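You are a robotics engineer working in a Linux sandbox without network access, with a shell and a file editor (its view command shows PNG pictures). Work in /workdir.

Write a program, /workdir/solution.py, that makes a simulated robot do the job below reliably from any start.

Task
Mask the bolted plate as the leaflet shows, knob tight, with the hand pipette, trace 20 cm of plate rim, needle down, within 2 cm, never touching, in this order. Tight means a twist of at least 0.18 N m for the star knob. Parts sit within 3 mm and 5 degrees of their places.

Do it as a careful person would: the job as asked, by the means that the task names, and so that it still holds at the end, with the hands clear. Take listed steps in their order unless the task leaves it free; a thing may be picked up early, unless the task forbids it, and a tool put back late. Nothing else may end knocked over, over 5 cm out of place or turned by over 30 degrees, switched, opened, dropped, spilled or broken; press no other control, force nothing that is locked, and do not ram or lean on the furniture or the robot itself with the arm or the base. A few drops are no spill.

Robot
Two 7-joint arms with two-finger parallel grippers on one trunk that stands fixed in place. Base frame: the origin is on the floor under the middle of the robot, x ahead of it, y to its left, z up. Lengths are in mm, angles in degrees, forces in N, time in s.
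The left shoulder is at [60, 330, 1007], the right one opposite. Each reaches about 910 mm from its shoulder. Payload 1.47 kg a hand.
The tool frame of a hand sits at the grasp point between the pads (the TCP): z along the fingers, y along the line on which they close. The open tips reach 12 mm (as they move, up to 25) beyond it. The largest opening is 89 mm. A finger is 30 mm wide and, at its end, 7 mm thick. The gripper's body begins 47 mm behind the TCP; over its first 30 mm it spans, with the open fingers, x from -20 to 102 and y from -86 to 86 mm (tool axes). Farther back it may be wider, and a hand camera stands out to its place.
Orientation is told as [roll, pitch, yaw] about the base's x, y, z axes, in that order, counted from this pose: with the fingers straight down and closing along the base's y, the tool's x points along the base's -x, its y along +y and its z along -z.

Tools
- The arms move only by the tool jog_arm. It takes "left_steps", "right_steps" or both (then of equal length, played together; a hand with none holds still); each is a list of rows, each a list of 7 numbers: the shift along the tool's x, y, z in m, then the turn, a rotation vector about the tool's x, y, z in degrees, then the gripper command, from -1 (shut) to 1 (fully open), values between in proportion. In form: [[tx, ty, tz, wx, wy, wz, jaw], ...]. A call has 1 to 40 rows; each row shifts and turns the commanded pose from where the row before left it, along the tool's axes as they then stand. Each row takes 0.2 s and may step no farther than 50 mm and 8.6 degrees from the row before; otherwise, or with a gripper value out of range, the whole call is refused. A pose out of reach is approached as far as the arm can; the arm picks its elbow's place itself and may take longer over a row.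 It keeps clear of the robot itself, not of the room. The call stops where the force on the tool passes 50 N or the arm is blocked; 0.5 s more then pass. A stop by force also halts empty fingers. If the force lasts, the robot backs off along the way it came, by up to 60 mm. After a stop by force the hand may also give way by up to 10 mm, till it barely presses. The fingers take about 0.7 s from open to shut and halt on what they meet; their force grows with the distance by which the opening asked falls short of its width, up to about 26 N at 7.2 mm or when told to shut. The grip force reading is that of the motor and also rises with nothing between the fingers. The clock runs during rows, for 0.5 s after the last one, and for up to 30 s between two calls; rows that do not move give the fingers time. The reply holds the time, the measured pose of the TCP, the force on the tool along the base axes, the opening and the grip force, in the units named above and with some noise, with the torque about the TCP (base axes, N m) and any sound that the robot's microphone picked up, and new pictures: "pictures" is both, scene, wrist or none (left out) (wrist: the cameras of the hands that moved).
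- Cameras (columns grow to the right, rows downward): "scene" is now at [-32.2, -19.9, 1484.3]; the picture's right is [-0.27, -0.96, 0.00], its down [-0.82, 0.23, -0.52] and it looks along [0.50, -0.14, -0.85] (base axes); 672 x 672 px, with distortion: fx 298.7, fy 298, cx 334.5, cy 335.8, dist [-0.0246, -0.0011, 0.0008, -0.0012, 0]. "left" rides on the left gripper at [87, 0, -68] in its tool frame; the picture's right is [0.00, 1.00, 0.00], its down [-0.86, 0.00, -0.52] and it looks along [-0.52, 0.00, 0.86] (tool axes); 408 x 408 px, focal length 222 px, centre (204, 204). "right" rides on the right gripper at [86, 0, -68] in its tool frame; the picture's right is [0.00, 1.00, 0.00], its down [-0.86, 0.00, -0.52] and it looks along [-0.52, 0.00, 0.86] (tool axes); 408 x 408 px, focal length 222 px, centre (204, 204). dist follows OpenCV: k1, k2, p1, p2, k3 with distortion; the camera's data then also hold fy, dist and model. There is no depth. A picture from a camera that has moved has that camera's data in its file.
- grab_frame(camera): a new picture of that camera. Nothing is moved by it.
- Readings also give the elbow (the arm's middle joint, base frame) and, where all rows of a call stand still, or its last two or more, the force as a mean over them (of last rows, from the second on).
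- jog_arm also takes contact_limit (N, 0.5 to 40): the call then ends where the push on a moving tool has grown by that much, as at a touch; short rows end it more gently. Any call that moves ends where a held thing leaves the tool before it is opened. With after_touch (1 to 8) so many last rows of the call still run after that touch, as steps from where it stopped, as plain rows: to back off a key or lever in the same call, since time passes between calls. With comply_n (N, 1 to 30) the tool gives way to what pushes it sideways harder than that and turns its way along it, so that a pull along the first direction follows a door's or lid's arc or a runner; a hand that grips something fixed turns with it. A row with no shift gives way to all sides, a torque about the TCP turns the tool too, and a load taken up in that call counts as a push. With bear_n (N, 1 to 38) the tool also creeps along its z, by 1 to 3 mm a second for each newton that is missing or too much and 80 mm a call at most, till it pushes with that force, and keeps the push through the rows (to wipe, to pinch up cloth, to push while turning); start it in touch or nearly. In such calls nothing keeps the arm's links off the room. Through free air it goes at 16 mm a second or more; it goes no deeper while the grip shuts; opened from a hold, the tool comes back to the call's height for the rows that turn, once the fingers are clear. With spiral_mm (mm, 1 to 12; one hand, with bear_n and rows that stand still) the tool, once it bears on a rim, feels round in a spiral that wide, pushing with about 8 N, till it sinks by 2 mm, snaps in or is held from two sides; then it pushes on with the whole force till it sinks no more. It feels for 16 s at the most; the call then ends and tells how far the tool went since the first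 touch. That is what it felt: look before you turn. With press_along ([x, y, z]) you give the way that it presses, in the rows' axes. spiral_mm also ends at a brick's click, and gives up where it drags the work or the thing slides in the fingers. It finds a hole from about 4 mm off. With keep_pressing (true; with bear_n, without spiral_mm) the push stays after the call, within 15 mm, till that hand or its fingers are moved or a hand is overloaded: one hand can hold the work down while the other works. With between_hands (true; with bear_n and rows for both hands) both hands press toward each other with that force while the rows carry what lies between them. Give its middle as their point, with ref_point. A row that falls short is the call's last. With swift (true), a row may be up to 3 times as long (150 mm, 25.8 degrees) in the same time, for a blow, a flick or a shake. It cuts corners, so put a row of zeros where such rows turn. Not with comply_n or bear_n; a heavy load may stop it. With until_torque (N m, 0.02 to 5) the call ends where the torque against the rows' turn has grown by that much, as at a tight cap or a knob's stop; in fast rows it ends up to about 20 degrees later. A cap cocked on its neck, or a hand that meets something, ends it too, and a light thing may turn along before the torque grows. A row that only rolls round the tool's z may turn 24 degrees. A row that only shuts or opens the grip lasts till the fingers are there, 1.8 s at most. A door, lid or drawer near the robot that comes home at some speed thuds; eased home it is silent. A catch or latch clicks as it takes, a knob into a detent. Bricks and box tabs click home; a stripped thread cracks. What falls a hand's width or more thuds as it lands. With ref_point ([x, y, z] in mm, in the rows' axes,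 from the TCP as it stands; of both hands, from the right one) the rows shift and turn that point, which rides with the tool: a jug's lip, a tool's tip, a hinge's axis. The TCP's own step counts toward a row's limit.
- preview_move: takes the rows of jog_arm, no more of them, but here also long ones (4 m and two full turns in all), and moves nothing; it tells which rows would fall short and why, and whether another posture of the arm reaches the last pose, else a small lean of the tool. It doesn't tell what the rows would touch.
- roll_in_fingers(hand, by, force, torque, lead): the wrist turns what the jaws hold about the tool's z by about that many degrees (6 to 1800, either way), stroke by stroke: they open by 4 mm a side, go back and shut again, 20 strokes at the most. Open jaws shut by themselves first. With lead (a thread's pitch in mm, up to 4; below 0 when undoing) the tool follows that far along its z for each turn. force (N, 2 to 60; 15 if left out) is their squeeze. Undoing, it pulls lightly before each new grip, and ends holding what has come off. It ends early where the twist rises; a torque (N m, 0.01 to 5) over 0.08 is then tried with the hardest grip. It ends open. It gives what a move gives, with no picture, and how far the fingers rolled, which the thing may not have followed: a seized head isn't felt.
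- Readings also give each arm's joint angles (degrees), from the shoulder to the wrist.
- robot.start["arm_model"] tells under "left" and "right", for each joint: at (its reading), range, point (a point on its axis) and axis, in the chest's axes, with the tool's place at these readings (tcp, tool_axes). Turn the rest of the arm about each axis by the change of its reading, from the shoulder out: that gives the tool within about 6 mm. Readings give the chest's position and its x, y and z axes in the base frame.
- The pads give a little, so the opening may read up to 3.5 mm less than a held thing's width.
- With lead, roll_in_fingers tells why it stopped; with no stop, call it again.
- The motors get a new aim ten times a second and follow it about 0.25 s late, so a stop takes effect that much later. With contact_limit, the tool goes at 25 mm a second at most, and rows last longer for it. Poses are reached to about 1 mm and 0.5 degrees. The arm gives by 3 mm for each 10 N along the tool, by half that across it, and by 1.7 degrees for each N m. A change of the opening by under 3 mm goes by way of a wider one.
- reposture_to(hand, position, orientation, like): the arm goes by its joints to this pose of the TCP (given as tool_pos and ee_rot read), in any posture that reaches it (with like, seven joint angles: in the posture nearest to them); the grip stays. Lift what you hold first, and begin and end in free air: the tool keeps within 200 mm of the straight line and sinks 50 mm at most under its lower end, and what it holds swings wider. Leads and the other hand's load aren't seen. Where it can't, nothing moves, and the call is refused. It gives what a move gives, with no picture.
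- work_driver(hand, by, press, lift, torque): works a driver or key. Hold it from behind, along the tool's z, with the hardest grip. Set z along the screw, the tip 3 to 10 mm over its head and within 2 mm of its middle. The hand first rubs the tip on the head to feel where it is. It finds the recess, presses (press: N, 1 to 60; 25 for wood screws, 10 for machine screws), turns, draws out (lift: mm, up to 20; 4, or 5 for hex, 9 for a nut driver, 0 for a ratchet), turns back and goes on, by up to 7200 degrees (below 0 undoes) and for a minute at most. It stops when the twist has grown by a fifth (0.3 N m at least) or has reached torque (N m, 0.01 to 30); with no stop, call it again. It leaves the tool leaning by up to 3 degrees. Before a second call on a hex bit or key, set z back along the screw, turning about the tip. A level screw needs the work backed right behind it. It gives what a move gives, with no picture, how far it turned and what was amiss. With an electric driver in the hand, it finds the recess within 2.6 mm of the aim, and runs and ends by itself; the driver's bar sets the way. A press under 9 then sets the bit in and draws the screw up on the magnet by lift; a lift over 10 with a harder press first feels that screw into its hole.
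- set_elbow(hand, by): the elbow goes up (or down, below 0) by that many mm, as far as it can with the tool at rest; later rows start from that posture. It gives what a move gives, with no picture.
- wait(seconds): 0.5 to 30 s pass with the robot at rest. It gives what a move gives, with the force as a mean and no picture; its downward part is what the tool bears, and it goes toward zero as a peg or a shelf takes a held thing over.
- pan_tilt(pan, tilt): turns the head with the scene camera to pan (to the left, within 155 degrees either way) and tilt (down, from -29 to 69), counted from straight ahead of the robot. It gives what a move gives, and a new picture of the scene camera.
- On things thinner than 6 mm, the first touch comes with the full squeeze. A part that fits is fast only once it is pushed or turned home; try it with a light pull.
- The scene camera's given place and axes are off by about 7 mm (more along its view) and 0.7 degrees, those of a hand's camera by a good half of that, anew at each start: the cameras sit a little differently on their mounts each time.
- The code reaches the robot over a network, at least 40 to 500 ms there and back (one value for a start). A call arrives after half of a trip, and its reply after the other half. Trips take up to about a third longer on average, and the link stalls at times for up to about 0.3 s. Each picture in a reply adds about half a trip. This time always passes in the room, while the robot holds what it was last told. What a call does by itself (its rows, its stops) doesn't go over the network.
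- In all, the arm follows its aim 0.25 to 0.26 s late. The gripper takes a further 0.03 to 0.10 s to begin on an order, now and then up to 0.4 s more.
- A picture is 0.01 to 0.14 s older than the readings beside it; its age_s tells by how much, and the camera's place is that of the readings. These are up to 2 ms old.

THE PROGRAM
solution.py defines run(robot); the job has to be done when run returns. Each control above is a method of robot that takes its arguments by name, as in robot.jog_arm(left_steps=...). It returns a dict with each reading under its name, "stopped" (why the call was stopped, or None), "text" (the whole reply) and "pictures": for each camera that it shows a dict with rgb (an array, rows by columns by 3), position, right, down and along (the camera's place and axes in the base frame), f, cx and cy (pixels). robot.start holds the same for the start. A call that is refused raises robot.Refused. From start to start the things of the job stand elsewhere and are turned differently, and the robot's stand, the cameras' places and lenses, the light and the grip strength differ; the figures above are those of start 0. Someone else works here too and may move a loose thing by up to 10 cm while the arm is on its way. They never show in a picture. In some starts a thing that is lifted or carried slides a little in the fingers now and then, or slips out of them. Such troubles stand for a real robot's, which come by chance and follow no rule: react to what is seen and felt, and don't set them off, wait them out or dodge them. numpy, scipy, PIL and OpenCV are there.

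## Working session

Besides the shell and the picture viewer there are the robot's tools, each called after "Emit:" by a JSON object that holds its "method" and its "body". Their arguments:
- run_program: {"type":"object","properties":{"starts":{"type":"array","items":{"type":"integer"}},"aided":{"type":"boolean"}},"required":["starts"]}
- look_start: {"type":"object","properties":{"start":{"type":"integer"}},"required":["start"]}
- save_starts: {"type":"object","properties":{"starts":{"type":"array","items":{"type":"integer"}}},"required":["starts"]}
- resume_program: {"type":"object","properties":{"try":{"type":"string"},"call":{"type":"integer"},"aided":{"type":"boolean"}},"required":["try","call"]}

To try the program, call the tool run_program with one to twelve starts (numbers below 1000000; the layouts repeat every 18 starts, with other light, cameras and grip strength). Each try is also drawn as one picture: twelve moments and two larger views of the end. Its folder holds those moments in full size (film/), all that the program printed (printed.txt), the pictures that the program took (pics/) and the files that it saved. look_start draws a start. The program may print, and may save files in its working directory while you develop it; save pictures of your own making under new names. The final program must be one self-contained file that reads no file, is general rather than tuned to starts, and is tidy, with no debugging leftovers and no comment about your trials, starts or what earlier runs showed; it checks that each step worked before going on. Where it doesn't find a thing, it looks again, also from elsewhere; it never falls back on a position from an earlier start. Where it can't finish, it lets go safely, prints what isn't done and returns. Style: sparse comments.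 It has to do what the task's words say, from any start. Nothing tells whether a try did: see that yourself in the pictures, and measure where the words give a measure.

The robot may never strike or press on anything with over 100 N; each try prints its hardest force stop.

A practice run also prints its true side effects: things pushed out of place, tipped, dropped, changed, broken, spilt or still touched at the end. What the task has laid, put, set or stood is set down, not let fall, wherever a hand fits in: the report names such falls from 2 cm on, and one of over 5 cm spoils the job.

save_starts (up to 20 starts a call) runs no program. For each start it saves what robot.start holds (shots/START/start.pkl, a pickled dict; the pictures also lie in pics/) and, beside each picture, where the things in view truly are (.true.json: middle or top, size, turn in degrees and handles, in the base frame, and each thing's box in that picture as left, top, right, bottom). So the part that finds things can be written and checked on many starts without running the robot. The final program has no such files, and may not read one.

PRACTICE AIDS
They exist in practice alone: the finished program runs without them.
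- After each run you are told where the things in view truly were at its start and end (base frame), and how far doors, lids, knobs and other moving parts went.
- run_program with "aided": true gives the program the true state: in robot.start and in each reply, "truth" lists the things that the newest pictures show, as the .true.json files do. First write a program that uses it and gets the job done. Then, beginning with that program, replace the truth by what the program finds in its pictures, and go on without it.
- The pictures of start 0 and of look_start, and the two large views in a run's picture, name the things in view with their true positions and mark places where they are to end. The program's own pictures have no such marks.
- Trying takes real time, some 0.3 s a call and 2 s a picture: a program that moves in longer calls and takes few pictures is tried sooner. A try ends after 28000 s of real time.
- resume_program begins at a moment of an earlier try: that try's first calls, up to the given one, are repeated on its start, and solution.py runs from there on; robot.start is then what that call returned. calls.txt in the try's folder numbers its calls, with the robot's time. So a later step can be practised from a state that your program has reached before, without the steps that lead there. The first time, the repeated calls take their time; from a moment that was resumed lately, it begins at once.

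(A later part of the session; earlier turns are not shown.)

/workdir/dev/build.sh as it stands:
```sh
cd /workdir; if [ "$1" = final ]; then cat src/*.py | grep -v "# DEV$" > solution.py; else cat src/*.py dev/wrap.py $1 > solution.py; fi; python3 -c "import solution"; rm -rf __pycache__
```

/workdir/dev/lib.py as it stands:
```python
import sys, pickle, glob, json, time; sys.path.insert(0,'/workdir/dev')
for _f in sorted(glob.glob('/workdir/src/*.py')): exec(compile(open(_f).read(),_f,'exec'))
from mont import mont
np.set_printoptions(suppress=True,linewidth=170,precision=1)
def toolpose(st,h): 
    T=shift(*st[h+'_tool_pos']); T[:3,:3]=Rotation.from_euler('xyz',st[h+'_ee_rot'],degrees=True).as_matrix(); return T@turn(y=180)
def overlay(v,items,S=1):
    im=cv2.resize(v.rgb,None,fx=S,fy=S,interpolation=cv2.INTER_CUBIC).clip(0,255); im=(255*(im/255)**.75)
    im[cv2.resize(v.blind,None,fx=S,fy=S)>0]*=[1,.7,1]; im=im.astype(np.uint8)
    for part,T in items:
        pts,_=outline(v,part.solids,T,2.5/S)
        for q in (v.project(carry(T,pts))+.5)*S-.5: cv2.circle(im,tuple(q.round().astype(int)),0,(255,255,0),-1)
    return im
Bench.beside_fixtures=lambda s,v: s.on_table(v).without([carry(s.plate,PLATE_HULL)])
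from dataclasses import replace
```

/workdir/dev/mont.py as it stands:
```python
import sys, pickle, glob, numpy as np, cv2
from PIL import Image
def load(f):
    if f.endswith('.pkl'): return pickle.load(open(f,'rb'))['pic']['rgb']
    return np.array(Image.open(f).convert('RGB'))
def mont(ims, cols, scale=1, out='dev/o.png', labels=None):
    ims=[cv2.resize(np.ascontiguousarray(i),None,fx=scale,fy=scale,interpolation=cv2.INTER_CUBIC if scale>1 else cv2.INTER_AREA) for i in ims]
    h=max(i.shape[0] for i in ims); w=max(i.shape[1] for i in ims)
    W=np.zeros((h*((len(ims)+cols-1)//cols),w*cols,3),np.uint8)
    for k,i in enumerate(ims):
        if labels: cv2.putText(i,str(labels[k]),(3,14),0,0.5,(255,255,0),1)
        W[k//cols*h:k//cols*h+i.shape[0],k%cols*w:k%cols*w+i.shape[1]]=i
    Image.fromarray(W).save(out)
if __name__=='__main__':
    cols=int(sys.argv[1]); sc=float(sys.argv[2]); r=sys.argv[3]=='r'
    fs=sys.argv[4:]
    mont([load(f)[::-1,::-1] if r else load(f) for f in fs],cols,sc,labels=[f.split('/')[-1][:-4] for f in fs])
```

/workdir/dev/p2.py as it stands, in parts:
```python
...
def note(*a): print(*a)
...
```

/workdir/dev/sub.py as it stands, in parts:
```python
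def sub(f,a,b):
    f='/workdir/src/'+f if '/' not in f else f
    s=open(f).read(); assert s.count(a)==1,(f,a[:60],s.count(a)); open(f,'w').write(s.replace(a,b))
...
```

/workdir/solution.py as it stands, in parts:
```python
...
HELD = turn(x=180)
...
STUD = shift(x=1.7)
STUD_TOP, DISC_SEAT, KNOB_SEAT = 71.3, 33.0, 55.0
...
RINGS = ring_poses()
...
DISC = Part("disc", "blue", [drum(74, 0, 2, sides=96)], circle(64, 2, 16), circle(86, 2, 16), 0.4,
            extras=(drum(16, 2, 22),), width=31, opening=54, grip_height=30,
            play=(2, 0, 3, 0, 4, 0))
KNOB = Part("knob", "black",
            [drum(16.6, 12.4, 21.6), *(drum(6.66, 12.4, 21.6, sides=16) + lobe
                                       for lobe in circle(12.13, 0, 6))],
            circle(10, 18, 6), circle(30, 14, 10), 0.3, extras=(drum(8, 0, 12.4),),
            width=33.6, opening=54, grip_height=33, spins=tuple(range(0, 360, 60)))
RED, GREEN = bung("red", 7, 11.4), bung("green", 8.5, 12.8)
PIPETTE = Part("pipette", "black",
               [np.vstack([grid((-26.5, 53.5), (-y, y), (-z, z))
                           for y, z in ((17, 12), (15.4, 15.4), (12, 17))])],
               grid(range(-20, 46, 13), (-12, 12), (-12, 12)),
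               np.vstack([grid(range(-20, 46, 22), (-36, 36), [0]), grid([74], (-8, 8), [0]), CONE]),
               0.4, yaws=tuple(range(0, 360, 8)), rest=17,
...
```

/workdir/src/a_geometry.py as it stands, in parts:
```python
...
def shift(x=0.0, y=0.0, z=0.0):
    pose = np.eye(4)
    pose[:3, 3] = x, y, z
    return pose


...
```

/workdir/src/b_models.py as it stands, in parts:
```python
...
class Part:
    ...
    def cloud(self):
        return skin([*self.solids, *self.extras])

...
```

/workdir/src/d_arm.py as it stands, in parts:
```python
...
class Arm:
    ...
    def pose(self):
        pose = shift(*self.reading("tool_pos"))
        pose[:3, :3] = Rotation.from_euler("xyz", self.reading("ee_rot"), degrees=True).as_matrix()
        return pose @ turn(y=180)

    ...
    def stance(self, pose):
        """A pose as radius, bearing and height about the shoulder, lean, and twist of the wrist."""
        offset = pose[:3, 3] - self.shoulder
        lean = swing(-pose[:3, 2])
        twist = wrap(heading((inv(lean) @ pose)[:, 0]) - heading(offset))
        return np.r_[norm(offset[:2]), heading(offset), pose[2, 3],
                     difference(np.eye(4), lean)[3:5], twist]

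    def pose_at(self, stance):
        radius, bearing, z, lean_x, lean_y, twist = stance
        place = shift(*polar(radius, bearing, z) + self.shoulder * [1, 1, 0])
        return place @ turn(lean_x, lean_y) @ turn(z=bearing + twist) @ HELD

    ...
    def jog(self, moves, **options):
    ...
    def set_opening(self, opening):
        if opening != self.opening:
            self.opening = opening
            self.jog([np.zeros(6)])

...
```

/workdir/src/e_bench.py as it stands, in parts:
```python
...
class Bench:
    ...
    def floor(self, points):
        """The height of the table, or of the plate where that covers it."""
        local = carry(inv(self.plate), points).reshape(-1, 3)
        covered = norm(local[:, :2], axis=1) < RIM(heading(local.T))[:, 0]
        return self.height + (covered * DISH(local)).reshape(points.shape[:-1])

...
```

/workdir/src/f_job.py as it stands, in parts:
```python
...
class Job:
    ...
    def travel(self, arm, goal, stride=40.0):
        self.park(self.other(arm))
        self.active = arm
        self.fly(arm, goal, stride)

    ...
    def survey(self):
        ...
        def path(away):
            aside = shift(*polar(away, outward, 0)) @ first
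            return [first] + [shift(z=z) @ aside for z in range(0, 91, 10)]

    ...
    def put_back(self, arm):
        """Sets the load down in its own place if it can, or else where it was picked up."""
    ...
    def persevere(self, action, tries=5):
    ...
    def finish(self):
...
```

```bash
cd /workdir && cat src/c_vision.py
```

```text
# Vision

Fit = namedtuple("Fit", "pose borne mount")


class View:
    """A picture with its camera, corrected by what is known of the camera's mount."""

    def __init__(self, picture, mount=np.eye(4)):
        self.picture, self.mount = picture, mount
        self.rgb = picture["rgb"].astype(np.float32)
        told = shift(*picture["position"])
        told[:3, :3] = np.transpose([picture[axis] for axis in ("right", "down", "along")])
        self.pose = told @ mount
        self.focal = np.array([picture["f"], picture.get("fy", picture["f"])])
        self.centre = np.array([picture["cx"], picture["cy"]]) - 0.5
        self.dist = np.array(picture.get("dist", np.zeros(5)), float)
        self.blind = np.zeros(self.rgb.shape[:2], np.float32)

    def covered(self, solid):
        pixels = self.project(solid).clip(-9000, 9000).round().astype(np.int32)
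        return cv2.fillConvexPoly(np.zeros_like(self.blind), cv2.convexHull(pixels), 1.0)

    def without(self, solids, beyond=None):
        """The same view, blind where the solids cover it, and beyond one more."""
        view = View(self.picture, self.mount)
        masks = [self.blind, *map(self.covered, solids)]
        view.blind = np.max(masks if beyond is None else masks + [1 - self.covered(beyond)], 0)
        return view

    def project(self, points, nudge=np.eye(4)):
        local = carry(inv(self.pose @ nudge), points)
        x, y = (local[..., i] / np.maximum(local[..., 2], 5.0) for i in (0, 1))
        k1, k2, p1, p2, k3 = self.dist
        r = np.minimum(x * x + y * y, 3.0)
        gain = 1 + r * (k1 + r * (k2 + r * k3))
        bent = (x * gain + 2 * p1 * x * y + p2 * (r + 2 * x * x),
                y * gain + 2 * p2 * x * y + p1 * (r + 2 * y * y))
        return np.stack(bent, -1) * self.focal + self.centre

    def shows(self, pixels):
        inside = ((pixels > 3) & (pixels < np.array(self.blind.shape[::-1]) - 4)).all(-1)
        return inside & (sample(self.blind, pixels) < 0.01)

    def tone(self, colour):
        tone = self.rgb @ np.array(TONES[colour], np.float32)
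        if colour == "black":  # lettering and glints are closed over
            return cv2.morphologyEx(tone, cv2.MORPH_CLOSE, np.ones((5, 5)))
        return tone

    def purity(self, colour):
        """Like tone, but its contrasts do not depend on the light."""
        if colour != "black" or self.blind.all():
            return np.log(self.rgb + 12) @ np.array(TONES[colour], np.float32)
        darkness = -np.log(self.rgb.max(-1) + 12)
        return np.clip(darkness - np.median(darkness[self.blind == 0]), -0.4, 0.7)

    def share(self, pose, points):
        return self.shows(self.project(carry(pose, points))).mean()

    def contrast(self, colour, pose, inside, around):
        """How much more of a colour some points show than others; 0 if either are mostly hidden."""
        if min(self.share(pose, inside), self.share(pose, around)) < 0.4:
            return 0.0
        purity = self.purity(colour)
        inner, outer = (np.median(sample(purity, pixels[self.shows(pixels)]))
                        for pixels in (self.project(carry(pose, points)) for points in (inside, around)))
        return inner - outer


def sample(image, pixels):
    return map_coordinates(image, [pixels[..., 1], pixels[..., 0]], order=1, mode="nearest")


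def lattice(corners, cell, pad=0):
    low, high = np.min(corners, 0), np.max(corners, 0)
    axes = [low[i] + cell * np.arange(-pad, int((high[i] - low[i]) / cell) + pad + 1) for i in (0, 1)]
    return np.stack(np.meshgrid(*axes, [0.0], indexing="ij"), -1)[:, :, 0]


def within(polygon, points):
    faces = ConvexHull(np.asarray(polygon)[:, :2]).equations
    return (points[..., :2] @ faces[:, :2].T + faces[:, 2] < 1e-6).all(-1)


def search(views, part, floor, region, count, purities=None):
    """The level poses in a convex region at which a part's colour stands out, the best first.

    floor is the height at which it rests, or a function that tells it for each place.
    """
    size = norm(part.around, axis=1).max()
    cell = np.clip(size / 50, 3, 8)
    pad = int(size / cell) + 2
    wide = lattice(region, cell, pad)
    wide[..., 2] = floor(wide) if callable(floor) else floor
    plan = wide[pad:-pad, pad:-pad]
    rows, columns = plan.shape[:2]
    purities = [cv2.GaussianBlur(purity, (0, 0), 0.8)
                for purity in purities or [view.purity(part.colour) for view in views]]

    @lru_cache(None)
    def layer(z):
        total = 0
        for view, purity in zip(views, purities):
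            pixels = view.project(wide + [0, 0, z])
            seen = view.shows(pixels)
            total += np.float32([sample(purity, pixels) * seen, seen]) / len(views)
        return total

    def mean(probes):
        total = np.zeros((2, rows, columns), np.float32)
        for x, y, z in probes:
            i, j = pad + round(x / cell), pad + round(y / cell)
            total += layer(2 * cell * round(z / cell / 2))[:, i:i + rows, j:j + columns]
        return total[0] / np.maximum(total[1], 1), total[1] / len(probes)

    best, yaws = np.zeros((2, rows, columns))
    for yaw in part.yaws:
        (inner, seen), (outer, framed) = (mean(carry(turn(z=yaw), probes))
                                          for probes in (part.inside, part.around))
        share = np.minimum(seen, framed)
        score = (inner - outer) * np.sqrt(share) * (share > 0.3)
        yaws[score > best] = yaw
        best = np.maximum(best, score)
    best *= within(region, plan)
    poses = []
    while len(poses) < count and best.max() > part.contrast:
        peak = np.unravel_index(best.argmax(), best.shape)
        poses.append(shift(*plan[peak]) @ turn(z=yaws[peak]))
        best[norm((plan - plan[peak])[..., :2], axis=-1) < 0.6 * size + 10] = 0
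    return poses


def inset(polygon, margin):
    centre, sides, angle = cv2.minAreaRect(np.float32(polygon))
    return cv2.boxPoints((centre, np.subtract(sides, 2 * margin), angle)).astype(float)


def tabletop(view, plate):
    """How much each pixel looks like the green table round the plate, from 0 to 1."""
    hues = cv2.blur(np.dstack([view.purity("green"), view.purity("blue")]), (3, 3))
    grey, around = (np.transpose([sample(hues[..., i], view.project(carry(plate, points)))
                                  for i in (0, 1)])
                    for points in (circle(70, 30, 40), circle(330, 0, 90)))
    table = np.median(around[np.argsort(around[:, 0])[-40:]], 0)
    tolerance = 0.5 * norm(table - np.median(grey, 0))
    return np.exp(-(norm(hues - table, axis=-1) / tolerance) ** 4).astype(np.float32)


def outline(view, solids, pose, spacing=2.5):
    """Points on the visible outline of convex solids, with their outward normals in the picture."""
    points, normals, owners, hulls = [], [], [], []
    for number, solid in enumerate(solids):
        pixels = view.project(carry(pose, solid))
        a = cv2.convexHull(pixels.astype(np.float32), returnPoints=False)[:, 0]
        b = np.roll(a, -1)
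        sides = pixels[b] - pixels[a]
        lengths = norm(sides, axis=1) + 1e-9
        outward = sides[:, ::-1] * [1, -1] / lengths[:, None]
        ends = np.r_[0, np.cumsum(lengths)]
        along = np.arange(0, ends[-1], np.clip(spacing, ends[-1] / 200, ends[-1] / 16))
        k = np.searchsorted(ends[:-1], along, "right") - 1
        share = ((along - ends[k]) / lengths[k])[:, None]
        points.append(solid[a[k]] * (1 - share) + solid[b[k]] * share)
        normals.append(outward[k])
        owners.append(np.full(len(k), number))
        hulls.append((outward, (outward * pixels[a]).sum(1)))
    points, normals, owners = np.vstack(points), np.vstack(normals), np.concatenate(owners)
    pixels = view.project(carry(pose, points))
    keep = view.shows(pixels) & view.shows(pixels + 2 * normals)
    for number, (outward, offsets) in enumerate(hulls):
        keep &= (owners == number) | (((pixels + normals) @ outward.T - offsets).max(1) > 0.5)
    return points[keep], normals[keep]


def edges(view, tone, solids, pose, reach):
    """Pairs outline points with the nearby places where the tone falls off."""
    points, normals = outline(view, solids, pose)
    pixels = view.project(carry(pose, points))
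    offsets = np.arange(-reach - 2, reach + 2.01, 0.25)
    profile = sample(tone, pixels[:, None] + normals[:, None] * offsets[:, None])
    fall = -4 * gaussian_filter1d(profile, 3, axis=1, order=1, mode="nearest")
    peak = (fall * np.exp(-0.5 * (offsets / (reach + 1)) ** 2)).argmax(1)
    strength = fall[np.arange(len(peak)), peak]
    near = abs(offsets - offsets[peak][:, None]) < 2.6
    weight = np.maximum(fall - 0.5 * strength[:, None], 0) * near + 1e-9
    found = (weight * offsets).sum(1) / weight.sum(1)
    good = (strength > 2.0) & (abs(found) <= reach)
    places = pixels + normals * found[:, None]
    return points[good], places[good], normals[good], len(points)


def fit_outline(views, part, pose, freedom, slack=(0,) * 6, reaches=(8, 4, 2.5), faces=()):
    """Fits a part's pose to pictures, and tells what share of its outline they bear out.

    freedom is the likely error of the pose in its six own axes, slack that of the camera's mount.
    faces are pieces of the part that have outlines of their own.
    """
    scale = np.r_[freedom, slack].astype(float)
    free = np.flatnonzero(scale)
    shapes = [part.solids, *([face] for face in faces)]
    sights = [(view, view.tone(part.colour), shape) for view in views for shape in shapes]

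    def poses(state):
        change = np.zeros(12)
        change[free] = state * scale[free]
        return pose @ part.middle @ step(change[:6]) @ inv(part.middle), step(change[6:])

    def misses(state):
        trial, nudge = poses(state)
        return np.concatenate([
            ((view.project(carry(trial, points), nudge) - places) * normals).sum(1)
            for (view, _, _), (points, places, normals, _) in zip(sights, pairs)])

    def residuals(state):
        miss = misses(state) / (reach / 4)
        damped = np.arcsinh(miss) if reach > 4 else np.sign(miss) * np.sqrt(np.log1p(miss ** 2))
        return np.r_[damped * reach / 4, 0.5 * state]

    state = np.zeros(len(free))
    for reach in reaches:
        trial, nudge = poses(state)
        pairs = [edges(view, tone, shape, view.pose @ inv(view.pose @ nudge) @ trial, reach)
                 for view, tone, shape in sights]
        state = least_squares(residuals, state, max_nfev=20).x
    trial, nudge = poses(state)
    size = np.ptp(views[0].project(carry(trial, part.solids[0])), axis=0).max()
    hits = np.exp(-0.5 * (misses(state) / np.clip(size / 120, 1, 2.5)) ** 2).sum()
    return Fit(trial, hits / max(sum(pair[3] for pair in pairs), 12), nudge)


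def fit_held(view, part, pose):
    """Fits the pose of a part between the fingers, where it may have slid down and tipped."""
    centre = pose @ part.middle
    down = -pose[2, :3] * [1, 0, 1] - [0, 0, part is not PIPETTE]
    down /= max(norm(down), 0.1)

    def merit(fit):
        change = difference(centre, fit.pose @ part.middle)
        slide = max(change[:3] @ down, 0)
        return (fit.borne - 0.004 * slide - 0.015 * norm(change[:3] - slide * down)
                - 0.008 * abs(change[4]))

    fits = []
    for slide, tip in itertools.product((0, 4, 8, 12, 16), (0, -6, 6)):
        guess = centre @ shift(*slide * down) @ turn(y=tip) @ inv(part.middle)
        fits.append(fit_outline([view], part, guess, part.play, reaches=(7, 4, 2.5), faces=part.faces))
        if merit(fits[-1]) > 0.8:
            break
    return max(fits, key=merit)
```

```bash
cd /workdir && cat src/d_arm.py src/e_bench.py
```

```text
# The arms

OPEN, ALOFT, HOVER = 89.0, 1080.0, 55.0
FOREARM_REACH, WRIST_BACK, WRIST_OFFSET = 640.0, 247.0, 76.0


class Rig:
    """The robot, with its latest readings and all that it has heard."""

    def __init__(self, robot):
        self.robot = robot
        self.readings = dict(robot.start)
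        self.sounds = []

    def call(self, tool, **arguments):
        try:
            reply = getattr(self.robot, tool)(**arguments)
        except self.robot.Refused as refusal:
            raise Trouble(f"{tool} was refused: {refusal}") from refusal
        self.readings.update(reply)
        self.sounds += re.findall("snap|click|pop|crack|thud", str(reply.get("heard")))
        return reply

    @property
    def clicked(self):
        return self.sounds[-1:] in (["snap"], ["click"])

    @property
    def popped(self):
        return self.sounds[-1:] == ["pop"]

    def picture(self, camera):
        return self.call("grab_frame", camera=camera)["pictures"][camera]


class Arm:
    def __init__(self, rig, side):
        self.rig, self.side = rig, side
        self.sign = 1 if side == "left" else -1
        joint = rig.readings["arm_model"][side]["point"][0]
        self.shoulder = np.add(rig.readings["chest position"], joint)
        self.opening = self.gap
        self.mount = np.eye(4)
        self.plate = None
        self.load = self.grip = self.source = None
        self.clasp = 0.0

    def reading(self, name):
        return np.array(self.rig.readings[f"{self.side}_{name}"], float)

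    @property
    def pose(self):
        pose = shift(*self.reading("tool_pos"))
        pose[:3, :3] = Rotation.from_euler("xyz", self.reading("ee_rot"), degrees=True).as_matrix()
        return pose @ turn(y=180)

    @property
    def gap(self):
        return float(self.reading("finger_gap"))

    def stance(self, pose):
        """A pose as radius, bearing and height about the shoulder, lean, and twist of the wrist."""
        offset = pose[:3, 3] - self.shoulder
        lean = swing(-pose[:3, 2])
        twist = wrap(heading((inv(lean) @ pose)[:, 0]) - heading(offset))
        return np.r_[norm(offset[:2]), heading(offset), pose[2, 3],
                     difference(np.eye(4), lean)[3:5], twist]

    def pose_at(self, stance):
        radius, bearing, z, lean_x, lean_y, twist = stance
        place = shift(*polar(radius, bearing, z) + self.shoulder * [1, 1, 0])
        return place @ turn(lean_x, lean_y) @ turn(z=bearing + twist) @ HELD

    def stretch(self, pose):
        """The distance from the shoulder to the wrist."""
        flange = carry(pose, [0, 0, -WRIST_BACK]) - self.shoulder
        along = flange @ pose[:3, 2]
        return np.hypot(along, np.sqrt(flange @ flange - along ** 2) - WRIST_OFFSET)

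    def strain(self, pose):
        """How awkward a pose is for the arm; infinite where it cannot take it."""
        stretch, (*_, lean_x, lean_y, twist) = self.stretch(pose), self.stance(pose)
        if not 120 < stretch < FOREARM_REACH or abs(twist) > 148:
            return np.inf
        cramped = 220 + 1.5 * np.hypot(lean_x, lean_y)
        return (max(stretch - 540, cramped - stretch, 0) / 35) ** 2 + (twist / 95) ** 4

    def cloud(self, pose, loaded=True):
        load = [carry(self.grip, self.load.cloud)] if self.load and loaded else []
        return carry(pose, np.vstack([*hand_clouds(round(self.gap)), *load]))

    def bringing(self, pose):
        """The tool pose that puts the held thing at this pose."""
        return pose @ inv(self.grip)

    def height_over(self, seat):
        return (inv(seat) @ self.pose @ self.grip)[2, 3]

    def solids(self):
        fingers, body = hand_solids(self.gap)
        return [carry(self.pose, solid) for solid in fingers + body[:1]]

    def look(self):
        return View(self.rig.picture(self.side), self.mount).without(self.solids())

    def jog(self, moves, **options):
        jaw = float(np.clip(2 * self.opening / OPEN - 1, -1, 1))
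        rows = [[*map(float, np.r_[np.divide(move[:3], 1000), move[3:]]), jaw] for move in moves]
        reply = self.rig.call("jog_arm", **{self.side + "_steps": rows}, **options)
        if self.load and self.gap < 0.75 * self.clasp:
            part, self.load = self.load, None
            raise Astray(part, self.pose[:3, 3], "slipped out of the fingers")
        return reply

    def follow(self, poses, stride=40.0, **options):
        """Goes through the poses, and tells why it stopped short, if it did."""
        moves = []
        for before, after in zip([self.pose, *poses], poses):
            whole = difference(before, after)
            count = int(max(norm(whole[:3]) / stride, norm(whole[3:]) / min(stride, 8))) + 1
            for n in range(count):
                moves.append(difference(step(whole * n / count), step(whole * (n + 1) / count)))
        for first in range(0, len(moves), 40):
            stopped = self.jog(moves[first:first + 40], **options)["stopped"]
            if stopped:
                return stopped
        return None

    def move(self, *poses, stride=40.0, **options):
        """Goes through free air."""
        stopped = self.follow(poses, stride, **options)
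        if not stopped and distance(self.pose, poses[-1]) > 6:
            stopped = self.follow(poses[-1:], stride, **options)
        if stopped or distance(self.pose, poses[-1]) > 6:
            raise Trouble(f"the {self.side} hand fell short: {stopped or 'out of reach'}")

    def straighten(self):
        """Brings the elbow back over the arm, from where it strays, and unwinds the wrist."""
        rolls = abs(self.reading("joint angles")[::2])
        radius, bearing, z, _, _, twist = self.stance(self.pose)
        tangled = rolls[1] > 60 or rolls.max() > 168 or abs(twist) > 152
        if tangled and z < ALOFT:
            self.follow([shift(z=ALOFT - z) @ self.pose])
        if tangled or (rolls[1] > 20 and z > ALOFT - 10):
            goal = self.pose_at((np.clip(radius, 350, 500), bearing, ALOFT, 0, 0, 0))
            angles = Rotation.from_matrix((goal @ turn(y=180))[:3, :3]).as_euler("xyz", degrees=True)
            with suppress(Trouble):
                self.rig.call("reposture_to", hand=self.side, position=goal[:3, 3].tolist(),
                              orientation=angles.tolist(),
                              like=[float(-self.sign * bearing), 0, 0, 110, 0, 75, 0])
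        elif rolls[1] > 35:
            self.rig.call("set_elbow", hand=self.side, by=150)

    def set_opening(self, opening):
        if opening != self.opening:
            self.opening = opening
            self.jog([np.zeros(6)])

    def clutch(self, part, hold):
        """Shuts the fingers, and tells whether they now hold the part."""
        self.set_opening(0.0)
        if abs(self.gap / hold.width - 1) < 0.2:
            self.load, self.grip, self.clasp = part, hold.grip, self.gap
        else:
            self.set_opening(hold.opening)
        return self.load is part

    def back_off(self, by=HOVER):
        self.move(self.pose @ shift(z=-by), stride=12)

    def roll(self, by, **options):
        """Turns what is between the fingers on its thread, and tells why it stopped, if it did."""
        for _ in range(4):
            stopped = self.rig.call("roll_in_fingers", hand=self.side, by=by, **options)["stopped"]
            note('  roll', self.rig.readings.get('fingers rolled'), stopped, self.pose[:3, 3], self.gap)  # DEV
            if stopped:
                break
        self.opening = self.gap
        return stopped or ""

    def release(self):
        if self.load:
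            self.load = None
            self.set_opening(self.gap + 10)

    def sweep(self, start, end):
        """Poses that lead from one stance to another, round the shoulder."""
        trial = [self.pose_at(stance) for stance in np.linspace(start, end, 6)]
        moves = np.array([difference(*pair) for pair in zip(trial, trial[1:])])
        rows = 5 * max(norm(moves[:, :3], axis=1).max() / 38, norm(moves[:, 3:], axis=1).max() / 7.6)
        return [self.pose_at(stance) for stance in np.linspace(start, end, int(rows) + 2)]


# The bench

class Bench:
    """What is known of the table and the things on it."""

    def __init__(self):
        self.plate = self.leaflet = None
        self.top = WORKSPACE
        self.loose = {part: [] for part in COUNTS}
        self.fitted = []
        self.rack = []

    @property
    def height(self):
        return TABLE if self.plate is None else self.plate[2, 3]

    def find_fixtures(self, view):
        for pose in search([view], PLATE, TABLE, WORKSPACE, 3):
            fit = fit_outline([view], PLATE, pose, (8, 8, 0, 0, 0, 4), reaches=(3, 2))
            if fit.borne > 0.6:
                self.plate = fit.pose
                self.find_furniture(view)
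                return True
        return False

    def find_furniture(self, view):
        table = tabletop(view, self.plate)
        plan = lattice(WORKSPACE, 5) + [0, 0, self.height]
        pixels = view.project(plan)
        mask = np.uint8((sample(table, pixels) > 0.5) & view.shows(pixels))
        _, patches = cv2.connectedComponents(cv2.morphologyEx(mask, cv2.MORPH_OPEN, np.ones((7, 7))))
        points = plan[(patches > 0) & (np.bincount(patches.ravel())[patches] > 1500)][:, :2]
        if len(points) > 5000:
            self.top = inset(points, 5)
        light = np.log(view.rgb.mean(-1) + 12)
        paper = 1 - table + np.clip(light - np.median(light[table > 0.5]), 0, 0.7)
        view = view.without([carry(self.plate, PLATE_HULL)])
        behind = carry(self.plate, grid((120, 400), (-330, 330), [0]))[:, :2]
        found = search([view], LEAFLET, self.height, behind, 1, [paper])
        self.leaflet = found[0] if found else self.leaflet

    @property
    def things(self):
        return [(part, pose) for part, poses in self.loose.items() for pose in poses] + self.fitted

    def obstacles(self, but=None):
        clouds = [carry(self.plate, PLATE_CLOUD), *self.rack]
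        if self.leaflet is not None:
            clouds.append(carry(self.leaflet, EASEL_CLOUD))
        clouds += [carry(pose, part.cloud) for part, pose in self.things if pose is not but]
        return cKDTree(np.vstack(clouds))

    def on_table(self, view):
        """The view, blind to the leaflet and to all that lies beyond the table."""
        corners = np.c_[self.top, np.full(len(self.top), self.height)]
        border = np.linspace(corners, np.roll(corners, 1, 0), 20).reshape(-1, 3)
        return view.without([] if self.leaflet is None else [carry(self.leaflet, EASEL)], border)

    def spot(self, view, part, region, count):
        """The poses of the parts of one kind that rest in a region, the surest first."""
        fits = [refine(view, part, rough)
                for rough in search([view], part, self.height + part.rest, region, count + 3)
                if within(self.top, rough[:3, 3])]
        poses = []
        for fit in sorted(fits, key=lambda fit: -fit.borne):
            if credible(view, part, fit) and all(distance(fit.pose, pose) > 15 for pose in poses):
                poses.append(fit.pose)
        return poses[:count]

    def notice(self, view, region):
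        """Brings the loose things in a region up to date, and returns those that it sees."""
        view = self.on_table(view).without([carry(self.plate, PLATE_HULL)])
        seen = {}
        for part, total in COUNTS.items():
            count = total - sum(kind is part for kind, _ in self.fitted)
            seen[part] = self.spot(view, part, region, count) if count else []
            hidden = [pose for pose in self.loose[part]
                      if all(distance(pose, other) > 25 for other in seen[part])
                      and not (within(region, pose[:3, 3]) and view.share(pose, part.cloud) > 0.9)]
            self.loose[part] = (seen[part] + hidden)[:count]
            if part is PIPETTE:
                view = view.without([carry(pose, part.solids[0]) for pose in seen[part]])
        return seen

    def floor(self, points):
        """The height of the table, or of the plate where that covers it."""
        local = carry(inv(self.plate), points).reshape(-1, 3)
        covered = norm(local[:, :2], axis=1) < RIM(heading(local.T))[:, 0]
        return self.height + (covered * DISH(local)).reshape(points.shape[:-1])

    def spot_fallen(self, views, part, region):
        """The pose of a part that lies anyhow in a region, on the table or on the plate."""
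        known = [carry(pose, solid) for kind, pose in self.things if kind.colour == part.colour
                 for solid in kind.solids]
        views = [self.on_table(view).without(known) for view in views]
        rests = (part.rest,) if part in (DISC, PIPETTE) else (-6, 4, 18)
        roughs = [rough for rest in rests
                  for rough in search(views, part, lambda at: self.floor(at) + rest, region, 2)]
        fits = []
        for rough, (z, y, x) in itertools.product(roughs, part.tumbles):
            guess = rough @ part.middle @ turn(z=z) @ turn(y=y) @ turn(x=x) @ inv(part.middle)
            fits.append(fit_outline(views, part, guess, (5, 5, 5, 15, 15, 15), reaches=(8, 5, 2.5)))

        def shown(fit, colour, inside, around):
            return np.median([view.contrast(colour, fit.pose, inside, around) for view in views])

        def merit(fit):
            if fit.borne < 0.3 or shown(fit, part.colour, part.inside, part.around) < part.contrast / 2:
                return 0.0
            cloud = carry(fit.pose, part.cloud)
            sunk = (self.floor(cloud) - cloud[:, 2]).max()
            hub = part is KNOB and shown(fit, "brass", circle(6, 0, 8), part.inside) > 0.4
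            return fit.borne - 0.02 * max(sunk - 5, 0) + 0.03 * fit.pose[2, 2] + 0.2 * hub

        best = max(fits, key=merit, default=None)
        self.dev = [(merit(fit), fit) for fit in fits], views, roughs  # DEV
        return best.pose if best and merit(best) > 0.52 else None

    def forget(self, part, point):
        self.loose[part] = [pose for pose in self.loose[part] if norm(pose[:3, 3] - point) > 15]


def around(point, radius):
    return (circle(radius, 0, 8) + point)[:, :2]


def refine(view, part, pose, freedom=(6, 6, 0)):
    scale = view.focal[0] / distance(view.pose, pose)
    reaches = np.maximum(np.array([7, 3, 1.5]) * scale, 2.5)
    freedom = (*freedom, 0, 0, 10 * (part.colour == "black"))
    offsets = [(0, 0), (8, 0), (-8, 0), (0, 7), (0, -7)][:5 if part.colour == "black" else 1]
    fits = []
    for offset, yaw in itertools.product(offsets, (0, 20, -20) if part is KNOB else (0,)):
        guess = pose @ shift(*offset) @ turn(z=yaw)
        fits.append(fit_outline([view], part, guess, freedom, reaches=reaches))
        if fits[-1].borne > 0.85:
            break
    return max(fits, key=lambda fit: fit.borne)


def credible(view, part, fit):
    if part is PIPETTE and view.contrast("black", fit.pose, BESIDE_CONE, CONE) < 0.2:
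        return False
    return (fit.borne > (0.5 if part is PIPETTE else 0.65) and view.share(fit.pose, part.inside) > 0.7
            and view.contrast(part.colour, fit.pose, part.inside, part.around) > 0.7 * part.contrast)


def clearance(obstacles, points, enough=25.0):
    return min(obstacles.query(points, distance_upper_bound=enough)[0].min(), enough)
```

```bash
cd /workdir && cat dev/s1.py && cat dev/cands.py && cat dev/sum.py && cat dev/show.sh && cat dev/sub.py && ls runs && ls runs/014_*22 | head -30
```

```text
exec(open('/workdir/dev/cands.py').read().split("if __name__")[0])
MID=dict(disc=[0,0,11],knob=[0,0,11.5],bung=[0,0,6],pipette=[-48.5,0,0])
def kind(t): return {'disc':DISC,'knob':KNOB,'pipette':PIPETTE}.get(t['name'].split()[-1]) or (t['name'].endswith('bung') and (RED if t['size'][0]<24.5 else GREEN))
def one(r):
    B,mounts=bench_of(r); out=[]; L=open(r+'/log.txt').read(); rng=np.random.default_rng(0); ims=[]
    for m in re.finditer(r'\[(\d+)\] DROP ([a-z ]+) \[.*?\] \[(.*?)\] tilt (\S+) yaw \S+\n(?:.*\n)*?\[(\d+)\] END',L):
        part=next(p for p in COUNTS if p.name==m[2]); c=np.array(eval(m[3])); ns=range(int(m[1]),int(m[5]))
        if not ns or (len(sys.argv)>1 and part.name.split()[-1] not in sys.argv): continue
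        V=[view_of(r,n,mounts) for n in ns]; seen=[]; B.fitted=[]
        for t in [t for v in V for t in v[2]['truth']]:
            if norm(t['centre']-c)>4 and all(norm(np.subtract(t['centre'],s))>4 for s in seen) and t['name'].split()[-1] in MID:
                seen.append(t['centre']); k=kind(t) if t['tilt']<20 or 'bung' not in t['name'] else part
                if t['tilt']<20 or k is PIPETTE: B.fitted.append((k,shift(*t['centre'])@turn(z=t['yaw']+90)@shift(*-np.array(MID[k.name.split()[-1]]))))
                else: B.fitted.append((replace(k,solids=[grid(*[(-15,15)]*3)]),shift(*t['centre'])))
        t0=time.time(); p=B.spot_fallen([v[0] for v in V],part,around(c+rng.normal(size=3)*15,110)); fits,views,roughs=B.dev
        if not fits: print(r[5:],ns[0],part.name,'nothing'); continue
        fits.sort(key=lambda x:-x[0]); me,f=fits[0]; ax=0 if part is PIPETTE else 2
        alt=[x for x in fits if abs(x[1].pose[:3,ax]@f.pose[:3,ax]-1)>.2 or distance(x[1].pose,f.pose)>15]
        print(r[5:],ns[0],part.name,len(V),'merit',round(me,2),'borne',round(f.borne,2),'alt',alt and round(alt[0][0],2),'err',carry(f.pose,MID[part.name.split()[-1]])-c,'tilt',round(np.degrees(np.arccos(f.pose[2,ax]))),m[4],'n',len(roughs),'s',round(time.time()-t0),flush=True)
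        v=views[1%len(views)]; q=v.project(c).round().astype(int).clip(40,367); ims.append(overlay(v,[(part,f.pose)],2)[(q[1]-40)*2:(q[1]+40)*2,(q[0]-40)*2:(q[0]+40)*2])
    return ims
from multiprocessing import Pool
mont(sum(Pool(2).map(one,['runs/014_start22','runs/014_start32']),[]),9)
import os; os.environ['OMP_NUM_THREADS']=os.environ['OPENBLAS_NUM_THREADS']='1'
exec(open('/workdir/dev/lib.py').read()); cv2.setNumThreads(1)
def bench_of(r):
    mounts={}; B=Bench()
    for l in open(r+'/log.txt'):
        m=re.match(r'\[(\d+)\] calib (\w+) \S+ \[(.*?)\] (\S+) \[(.*)\]',l)
        if m: mounts[m[2]]=step(np.array(m[5].split(),float)); P=shift(*np.array(m[3].split(),float))@turn(z=float(m[4]))
    d=pickle.load(open(r+'/v_000_scene.pkl','rb')); v=View(d['pic']); B.find_fixtures(v); m=inv(v.pose)@P@inv(B.plate)@v.pose; B.plate=P
    mounts['scene']=m@fit_outline([View(d['pic'],m)],PLATE,P,(0,)*6,(8,8,15,.7,.7,.7),(3,2)).mount
    B.find_furniture(View(d['pic'],mounts['scene'])); return B,mounts
def view_of(r,n,mounts):
    f=glob.glob(f'{r}/v_{n:03d}_*')[0]; h=f.split('_')[-1][:-4]; d=pickle.load(open(f,'rb')); v=View(d['pic'],mounts[h])
    for a in ('left','right') if h=='scene' else (h,):
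        fi,b=hand_solids(d['st'][a+'_finger_gap']); v=v.without([carry(toolpose(d['st'],a),x) for x in fi+b[:1]])
    return v,h,d
def one(r):
    B,mounts=bench_of(r); out=[]
    ns=[0]+[int(m[1])-1 for l in open(r+'/log.txt') if (m:=re.match(r'\[(\d+)\] +seen',l))]
    ns+=[int(m[1])-1 for l in open(r+'/log.txt') if (m:=re.match(r'\[(\d+)\] plan (knob|pipette)',l))]
    for n in sorted(set(ns)):
        v,h,d=view_of(r,n,mounts); w=B.beside_fixtures(v); reg=B.top if h=='scene' else around(toolpose(d['st'],h)[:3,3],200)
        for part in (PIPETTE,KNOB):
            for rough in search(w,part,B.height+part.rest,reg,4):
                if not within(B.top,rough[:3,3]): continue
                fit=refine(w,part,rough); c=carry(fit.pose,[-48.5,0,0] if part is PIPETTE else [0,0,11])
                t=[t for t in d['truth'] or [] if part.name in t['name']]
                out.append(dict(r=r,n=n,h=h,part=part.name,pose=fit.pose,rough=rough,borne=fit.borne,t=t[0] if t else None,err=(inv(fit.pose)[:3,:3]@(c-t[0]['centre'])) if t else np.full(3,999.)))
    return r,(B.plate,B.leaflet,B.top,mounts),out
if __name__=='__main__':
    from multiprocessing import Pool
    R=Pool(os.cpu_count()).map(one,sorted(glob.glob('runs/011_*')+glob.glob('runs/012_*')))
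    pickle.dump(R,open('/tmp/cands.pkl','wb'))
import sys,re,glob
for r in sorted(glob.glob(sys.argv[1])):
    print('==',r[5:])
    for l in open(r+'/log.txt'):
        l=l.rstrip()
        m=re.search(r'gauge \[(.*?)\] (\S+) .*true \[(.*)\] tilt (\S+) vs (\S+)',l)
        if m:
            g=list(map(float,m[1].split())); v=list(map(float,m[3].split()))
            if max(map(abs,v))<2.2 and abs(float(m[4])-float(m[5]))<2 and max(map(abs,g))<2.5 and float(m[2])>.5: continue
        elif re.search(r'left (disc|knob|pipette|\w+ bung) ',l):
            m=re.search(r' (\S+) \[(.*)\]',l.split('left')[1]); v=list(map(float,m[2].split()))
            if float(m[1])>.7 and max(map(abs,v))<2: continue
        elif not re.search(r'gauge|AGAIN|failed|feel|traced|thud|pop|crack|left the tool|plan .* inf',l): continue
        print(re.sub(r' +',' ',l).replace('array','')[:int(sys.argv[2]) if len(sys.argv)>2 else 130])
# show.sh RUN FROM_LINE_FROM_END
grep -v '^PIC' runs/$1/log.txt | tail -$2 | sed -E "s/'contact_limit'/cl/; s/stopped in row/st/; s/jog_arm/j/" | cut -c1-${3:-200}
def sub(f,a,b):
    f='/workdir/src/'+f if '/' not in f else f
    s=open(f).read(); assert s.count(a)==1,(f,a[:60],s.count(a)); open(f,'w').write(s.replace(a,b))
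def cut(f,a,z,b):
    """replace from a up to (not including) z"""
    f='/workdir/src/'+f if '/' not in f else f
    s=open(f).read(); assert s.count(a)==1,(f,a[:60],s.count(a)); i=s.index(a); j=s.index(z,i+1) if z else len(s); open(f,'w').write(s[:i]+b+s[j:])
002_start0
003_start0
004_start0
005_start0
006_start0
007_start0
008_start0
009_start0
009_start11
009_start12
009_start13
009_start15
009_start17
009_start3
009_start4
009_start6
010_start0
010_start11
010_start3
011_start1
011_start11
011_start2
011_start3
011_start4
011_start5
012_start1
012_start10
012_start12
012_start13
012_start6
012_start7
012_start8
012_start9
013_start18
013_start19
013_start20
013_start21
013_start22
013_start23
013_start26
013_start29
013_start32
013_start33
013_start34
013_start35
014_start18
014_start22
014_start32
calls.txt
film
film.png
log.txt
pics
printed.txt
solution.py
v_000_scene.pkl
v_001_left.pkl
v_002_left.pkl
v_003_left.pkl
v_004_left.pkl
v_005_left.pkl
v_006_right.pkl
v_007_right.pkl
v_008_right.pkl
v_009_right.pkl
v_010_right.pkl
v_011_scene.pkl
v_012_right.pkl
v_013_right.pkl
v_014_right.pkl
v_015_right.pkl
v_016_right.pkl
v_017_right.pkl
v_018_right.pkl
v_019_scene.pkl
v_020_right.pkl
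v_021_right.pkl
v_022_right.pkl
```

View /workdir/start0/pics/000_scene.png

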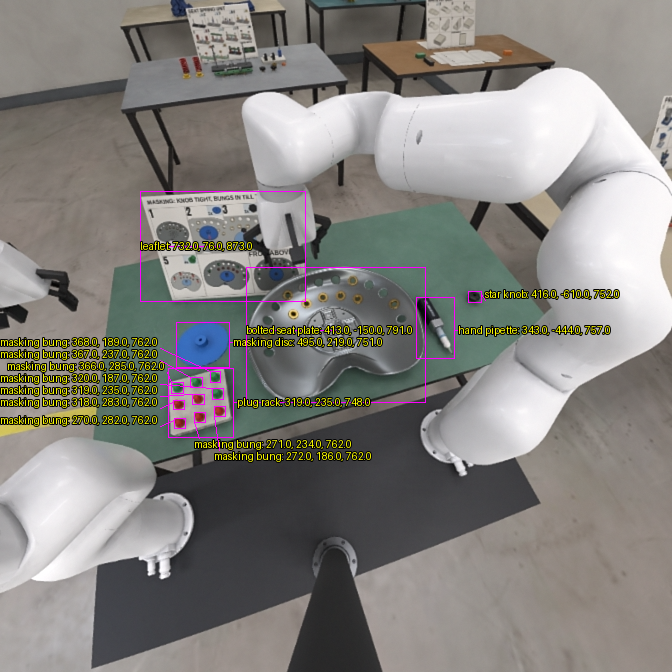

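```bash
cd /workdir && cat dev/lib.py && bash dev/build.sh && timeout 550 python3 dev/s1.py pipette knob; grep -n "DROP" runs/014_start22/log.txt runs/014_start32/log.txt | cut -c1-170
```

```text
import sys, pickle, glob, json, time; sys.path.insert(0,'/workdir/dev')
for _f in sorted(glob.glob('/workdir/src/*.py')): exec(compile(open(_f).read(),_f,'exec'))
from mont import mont
np.set_printoptions(suppress=True,linewidth=170,precision=1)
def toolpose(st,h): 
    T=shift(*st[h+'_tool_pos']); T[:3,:3]=Rotation.from_euler('xyz',st[h+'_ee_rot'],degrees=True).as_matrix(); return T@turn(y=180)
def overlay(v,items,S=1):
    im=cv2.resize(v.rgb,None,fx=S,fy=S,interpolation=cv2.INTER_CUBIC).clip(0,255); im=(255*(im/255)**.75)
    im[cv2.resize(v.blind,None,fx=S,fy=S)>0]*=[1,.7,1]; im=im.astype(np.uint8)
    for part,T in items:
        pts,_=outline(v,part.solids,T,2.5/S)
        for q in (v.project(carry(T,pts))+.5)*S-.5: cv2.circle(im,tuple(q.round().astype(int)),0,(255,255,0),-1)
    return im
Bench.beside_fixtures=lambda s,v: s.on_table(v).without([carry(s.plate,PLATE_HULL)])
from dataclasses import replace
014_start32 21 knob 3 merit 0.93 borne 0.76 alt 0.86 err [1.1 0.3 0.8] tilt 173 180 n 4 s 27
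014_start22 21 knob 3 merit 0.72 borne 0.55 alt 0.46 err [-1.5 -0.5 -0.2] tilt 166 168 n 5 s 30
014_start32 83 pipette 3 merit 0.71 borne 0.69 alt [] err [0.7 0.6 0.1] tilt 91 90 n 1 s 5
014_start22 86 pipette 3 merit -1.01 borne 0.54 alt [] err [-1.  -1.  -2.9] tilt 86 90 n 1 s 5
runs/014_start22/log.txt:82:[21] DROP knob [ 475.8 -380.8  881.5] [484.0, -395.0, 784.0] tilt 168 yaw 136.0
runs/014_start22/log.txt:106:[28] DROP red bung [333.6  84.5 863.2] lost
runs/014_start22/log.txt:123:[32] DROP red bung [ 527.2 -220.2  899.4] [490.0, -257.0, 788.0] tilt 104 yaw 118.0
runs/014_start22/log.txt:147:[39] DROP red bung [373.5  54.9 868.4] [368.0, 47.0, 772.0] tilt 0 yaw -117.0
runs/014_start22/log.txt:172:[46] DROP red bung [ 470.4 -137.8  892.6] [413.0, -220.0, 781.0] tilt 98 yaw 161.0
runs/014_start22/log.txt:196:[53] DROP red bung [438.7 -53.8 872.7] [483.0, 21.0, 750.0] tilt 104 yaw 151.0
runs/014_start22/log.txt:220:[60] DROP green bung [429.4  61.5 863.4] lost
runs/014_start22/log.txt:237:[64] DROP green bung [ 536.1 -360.   904.6] [547.0, -312.0, 782.0] tilt 107 yaw -179.0
runs/014_start22/log.txt:262:[71] DROP green bung [447.7  16.5 871.2] [447.0, -16.0, 752.0] tilt 104 yaw 109.0
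runs/014_start22/log.txt:286:[78] DROP green bung [ 478.2 -251.7  889.4] [477.0, -261.0, 793.0] tilt 0 yaw -147.0
runs/014_start22/log.txt:313:[86] DROP pipette [ 598.8 -482.7  879.4] [585.0, -562.0, 757.0] tilt 90 yaw -93.0
runs/014_start32/log.txt:92:[21] DROP knob [ 451.7 -551.5  855. ] [296.0, -537.0, 751.0] tilt 180 yaw -35.0
runs/014_start32/log.txt:116:[28] DROP red bung [283.5 214.4 864.9] lost
runs/014_start32/log.txt:133:[32] DROP red bung [474.3 -73.8 900.1] [448.0, -109.0, 788.0] tilt 104 yaw 6.0
runs/014_start32/log.txt:157:[39] DROP red bung [321.6 181.9 866.7] [415.0, 253.0, 10.0] tilt 104 yaw 163.0
runs/014_start32/log.txt:175:[43] DROP red bung [449.   18.1 891. ] [400.0, -75.0, 784.0] tilt 130 yaw 144.0
runs/014_start32/log.txt:199:[50] DROP red bung [389.7 150.2 873.7] [388.0, 141.0, 772.0] tilt 1 yaw -88.0
runs/014_start32/log.txt:223:[57] DROP green bung [380.5 204.6 865.4] lost
runs/014_start32/log.txt:240:[61] DROP green bung [ 485.6 -210.   903.7] [437.0, -175.0, 789.0] tilt 103 yaw -132.0
runs/014_start32/log.txt:264:[68] DROP green bung [395.3 162.3 871. ] [446.0, 270.0, 752.0] tilt 104 yaw 84.0
runs/014_start32/log.txt:288:[75] DROP green bung [489.1 -97.8 886.4] [478.0, -84.0, 783.0] tilt 89 yaw 133.0
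runs/014_start32/log.txt:314:[83] DROP pipette [ 413.1 -462.5  853.1] [353.0, -452.0, 762.0] tilt 90 yaw -94.0
```

```bash
cd /workdir && python3 - <<'E'
import sys; sys.path.insert(0,'dev')
from sub import *
sub('e_bench.py','''            sunk = (self.floor(cloud) - cloud[:, 2]).max()
''','''            on_plate = self.floor(fit.pose[:3, 3]) > self.height
            sunk = ((self.floor(cloud) if on_plate else self.height) - cloud[:, 2]).max()
''')
E
cat > dev/x2.py <<'E'

def _run(robot):
    job = Job(robot); rng = np.random.default_rng(int(robot.start['left_tool_pos'][0]))
    pending = {}
    lift = Job.lift
    def lift2(self, arm):
        lift(self, arm)
        if arm.load in pending:
            part = arm.load; share, place = pending.pop(part); a = arm.pose
            goal = arm.plate @ place @ shift(z=80) @ inv(arm.grip) if place is not None else arm.plate @ shift(100, -100, 150) @ HELD
            s0, s1 = arm.stance(a), arm.stance(goal); s = s0 + (s1 - s0) * share; s[3:] = s0[3:]
            s[2] = max(s0[2] + 15 + 40 * share, 880 * (share > .3)); job.travel(arm, arm.pose_at(s))
            arm.opening = min(arm.gap + 25, 89); arm.jog([[1, 0, 0, 0, 0, 0]] * 4); note('DROP', part.name, share, arm.pose[:3, 3])
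            arm.set_opening(0.0)
    Job.lift = lift2
    def attempt(action, part=None, share=None, place=None):
        if share is not None: pending[part] = (share, place)
        try: job.persevere(action, 4); note('STEP OK', part and part.name)
        except Trouble as e:
            note('STEP FAILED', e); job.strays.clear()
            for arm in job.arms:
                if arm.load: job.put_back(arm)
    job.survey()
    attempt(job.fit_disc, DISC, rng.choice([None, .15, .6]), STUD @ shift(z=DISC_SEAT))
    attempt(job.fit_knob, KNOB, rng.choice([.05, .7]), STUD @ shift(z=KNOB_SEAT))
    for n, share in ((0, .75), (1, .3), (5, .9)):
        part = RED if n < 5 else GREEN
        attempt(partial(job.fit_bung, part, RINGS[n]), part, share, RINGS[n])
    attempt(job.trace, PIPETTE, rng.choice([.05, .8]))
    attempt(job.return_pipette)
    job.finish()
E
bash dev/build.sh dev/x2.py; timeout 300 python3 dev/s1.py pipette
```

```text
014_start32 83 pipette 3 merit 0.71 borne 0.69 alt [] err [ 0.7  0.7 -0. ] tilt 91 90 n 1 s 5
014_start22 86 pipette 3 merit 0.57 borne 0.54 alt [] err [-0.3  0.3 -0.7] tilt 90 90 n 1 s 6
```

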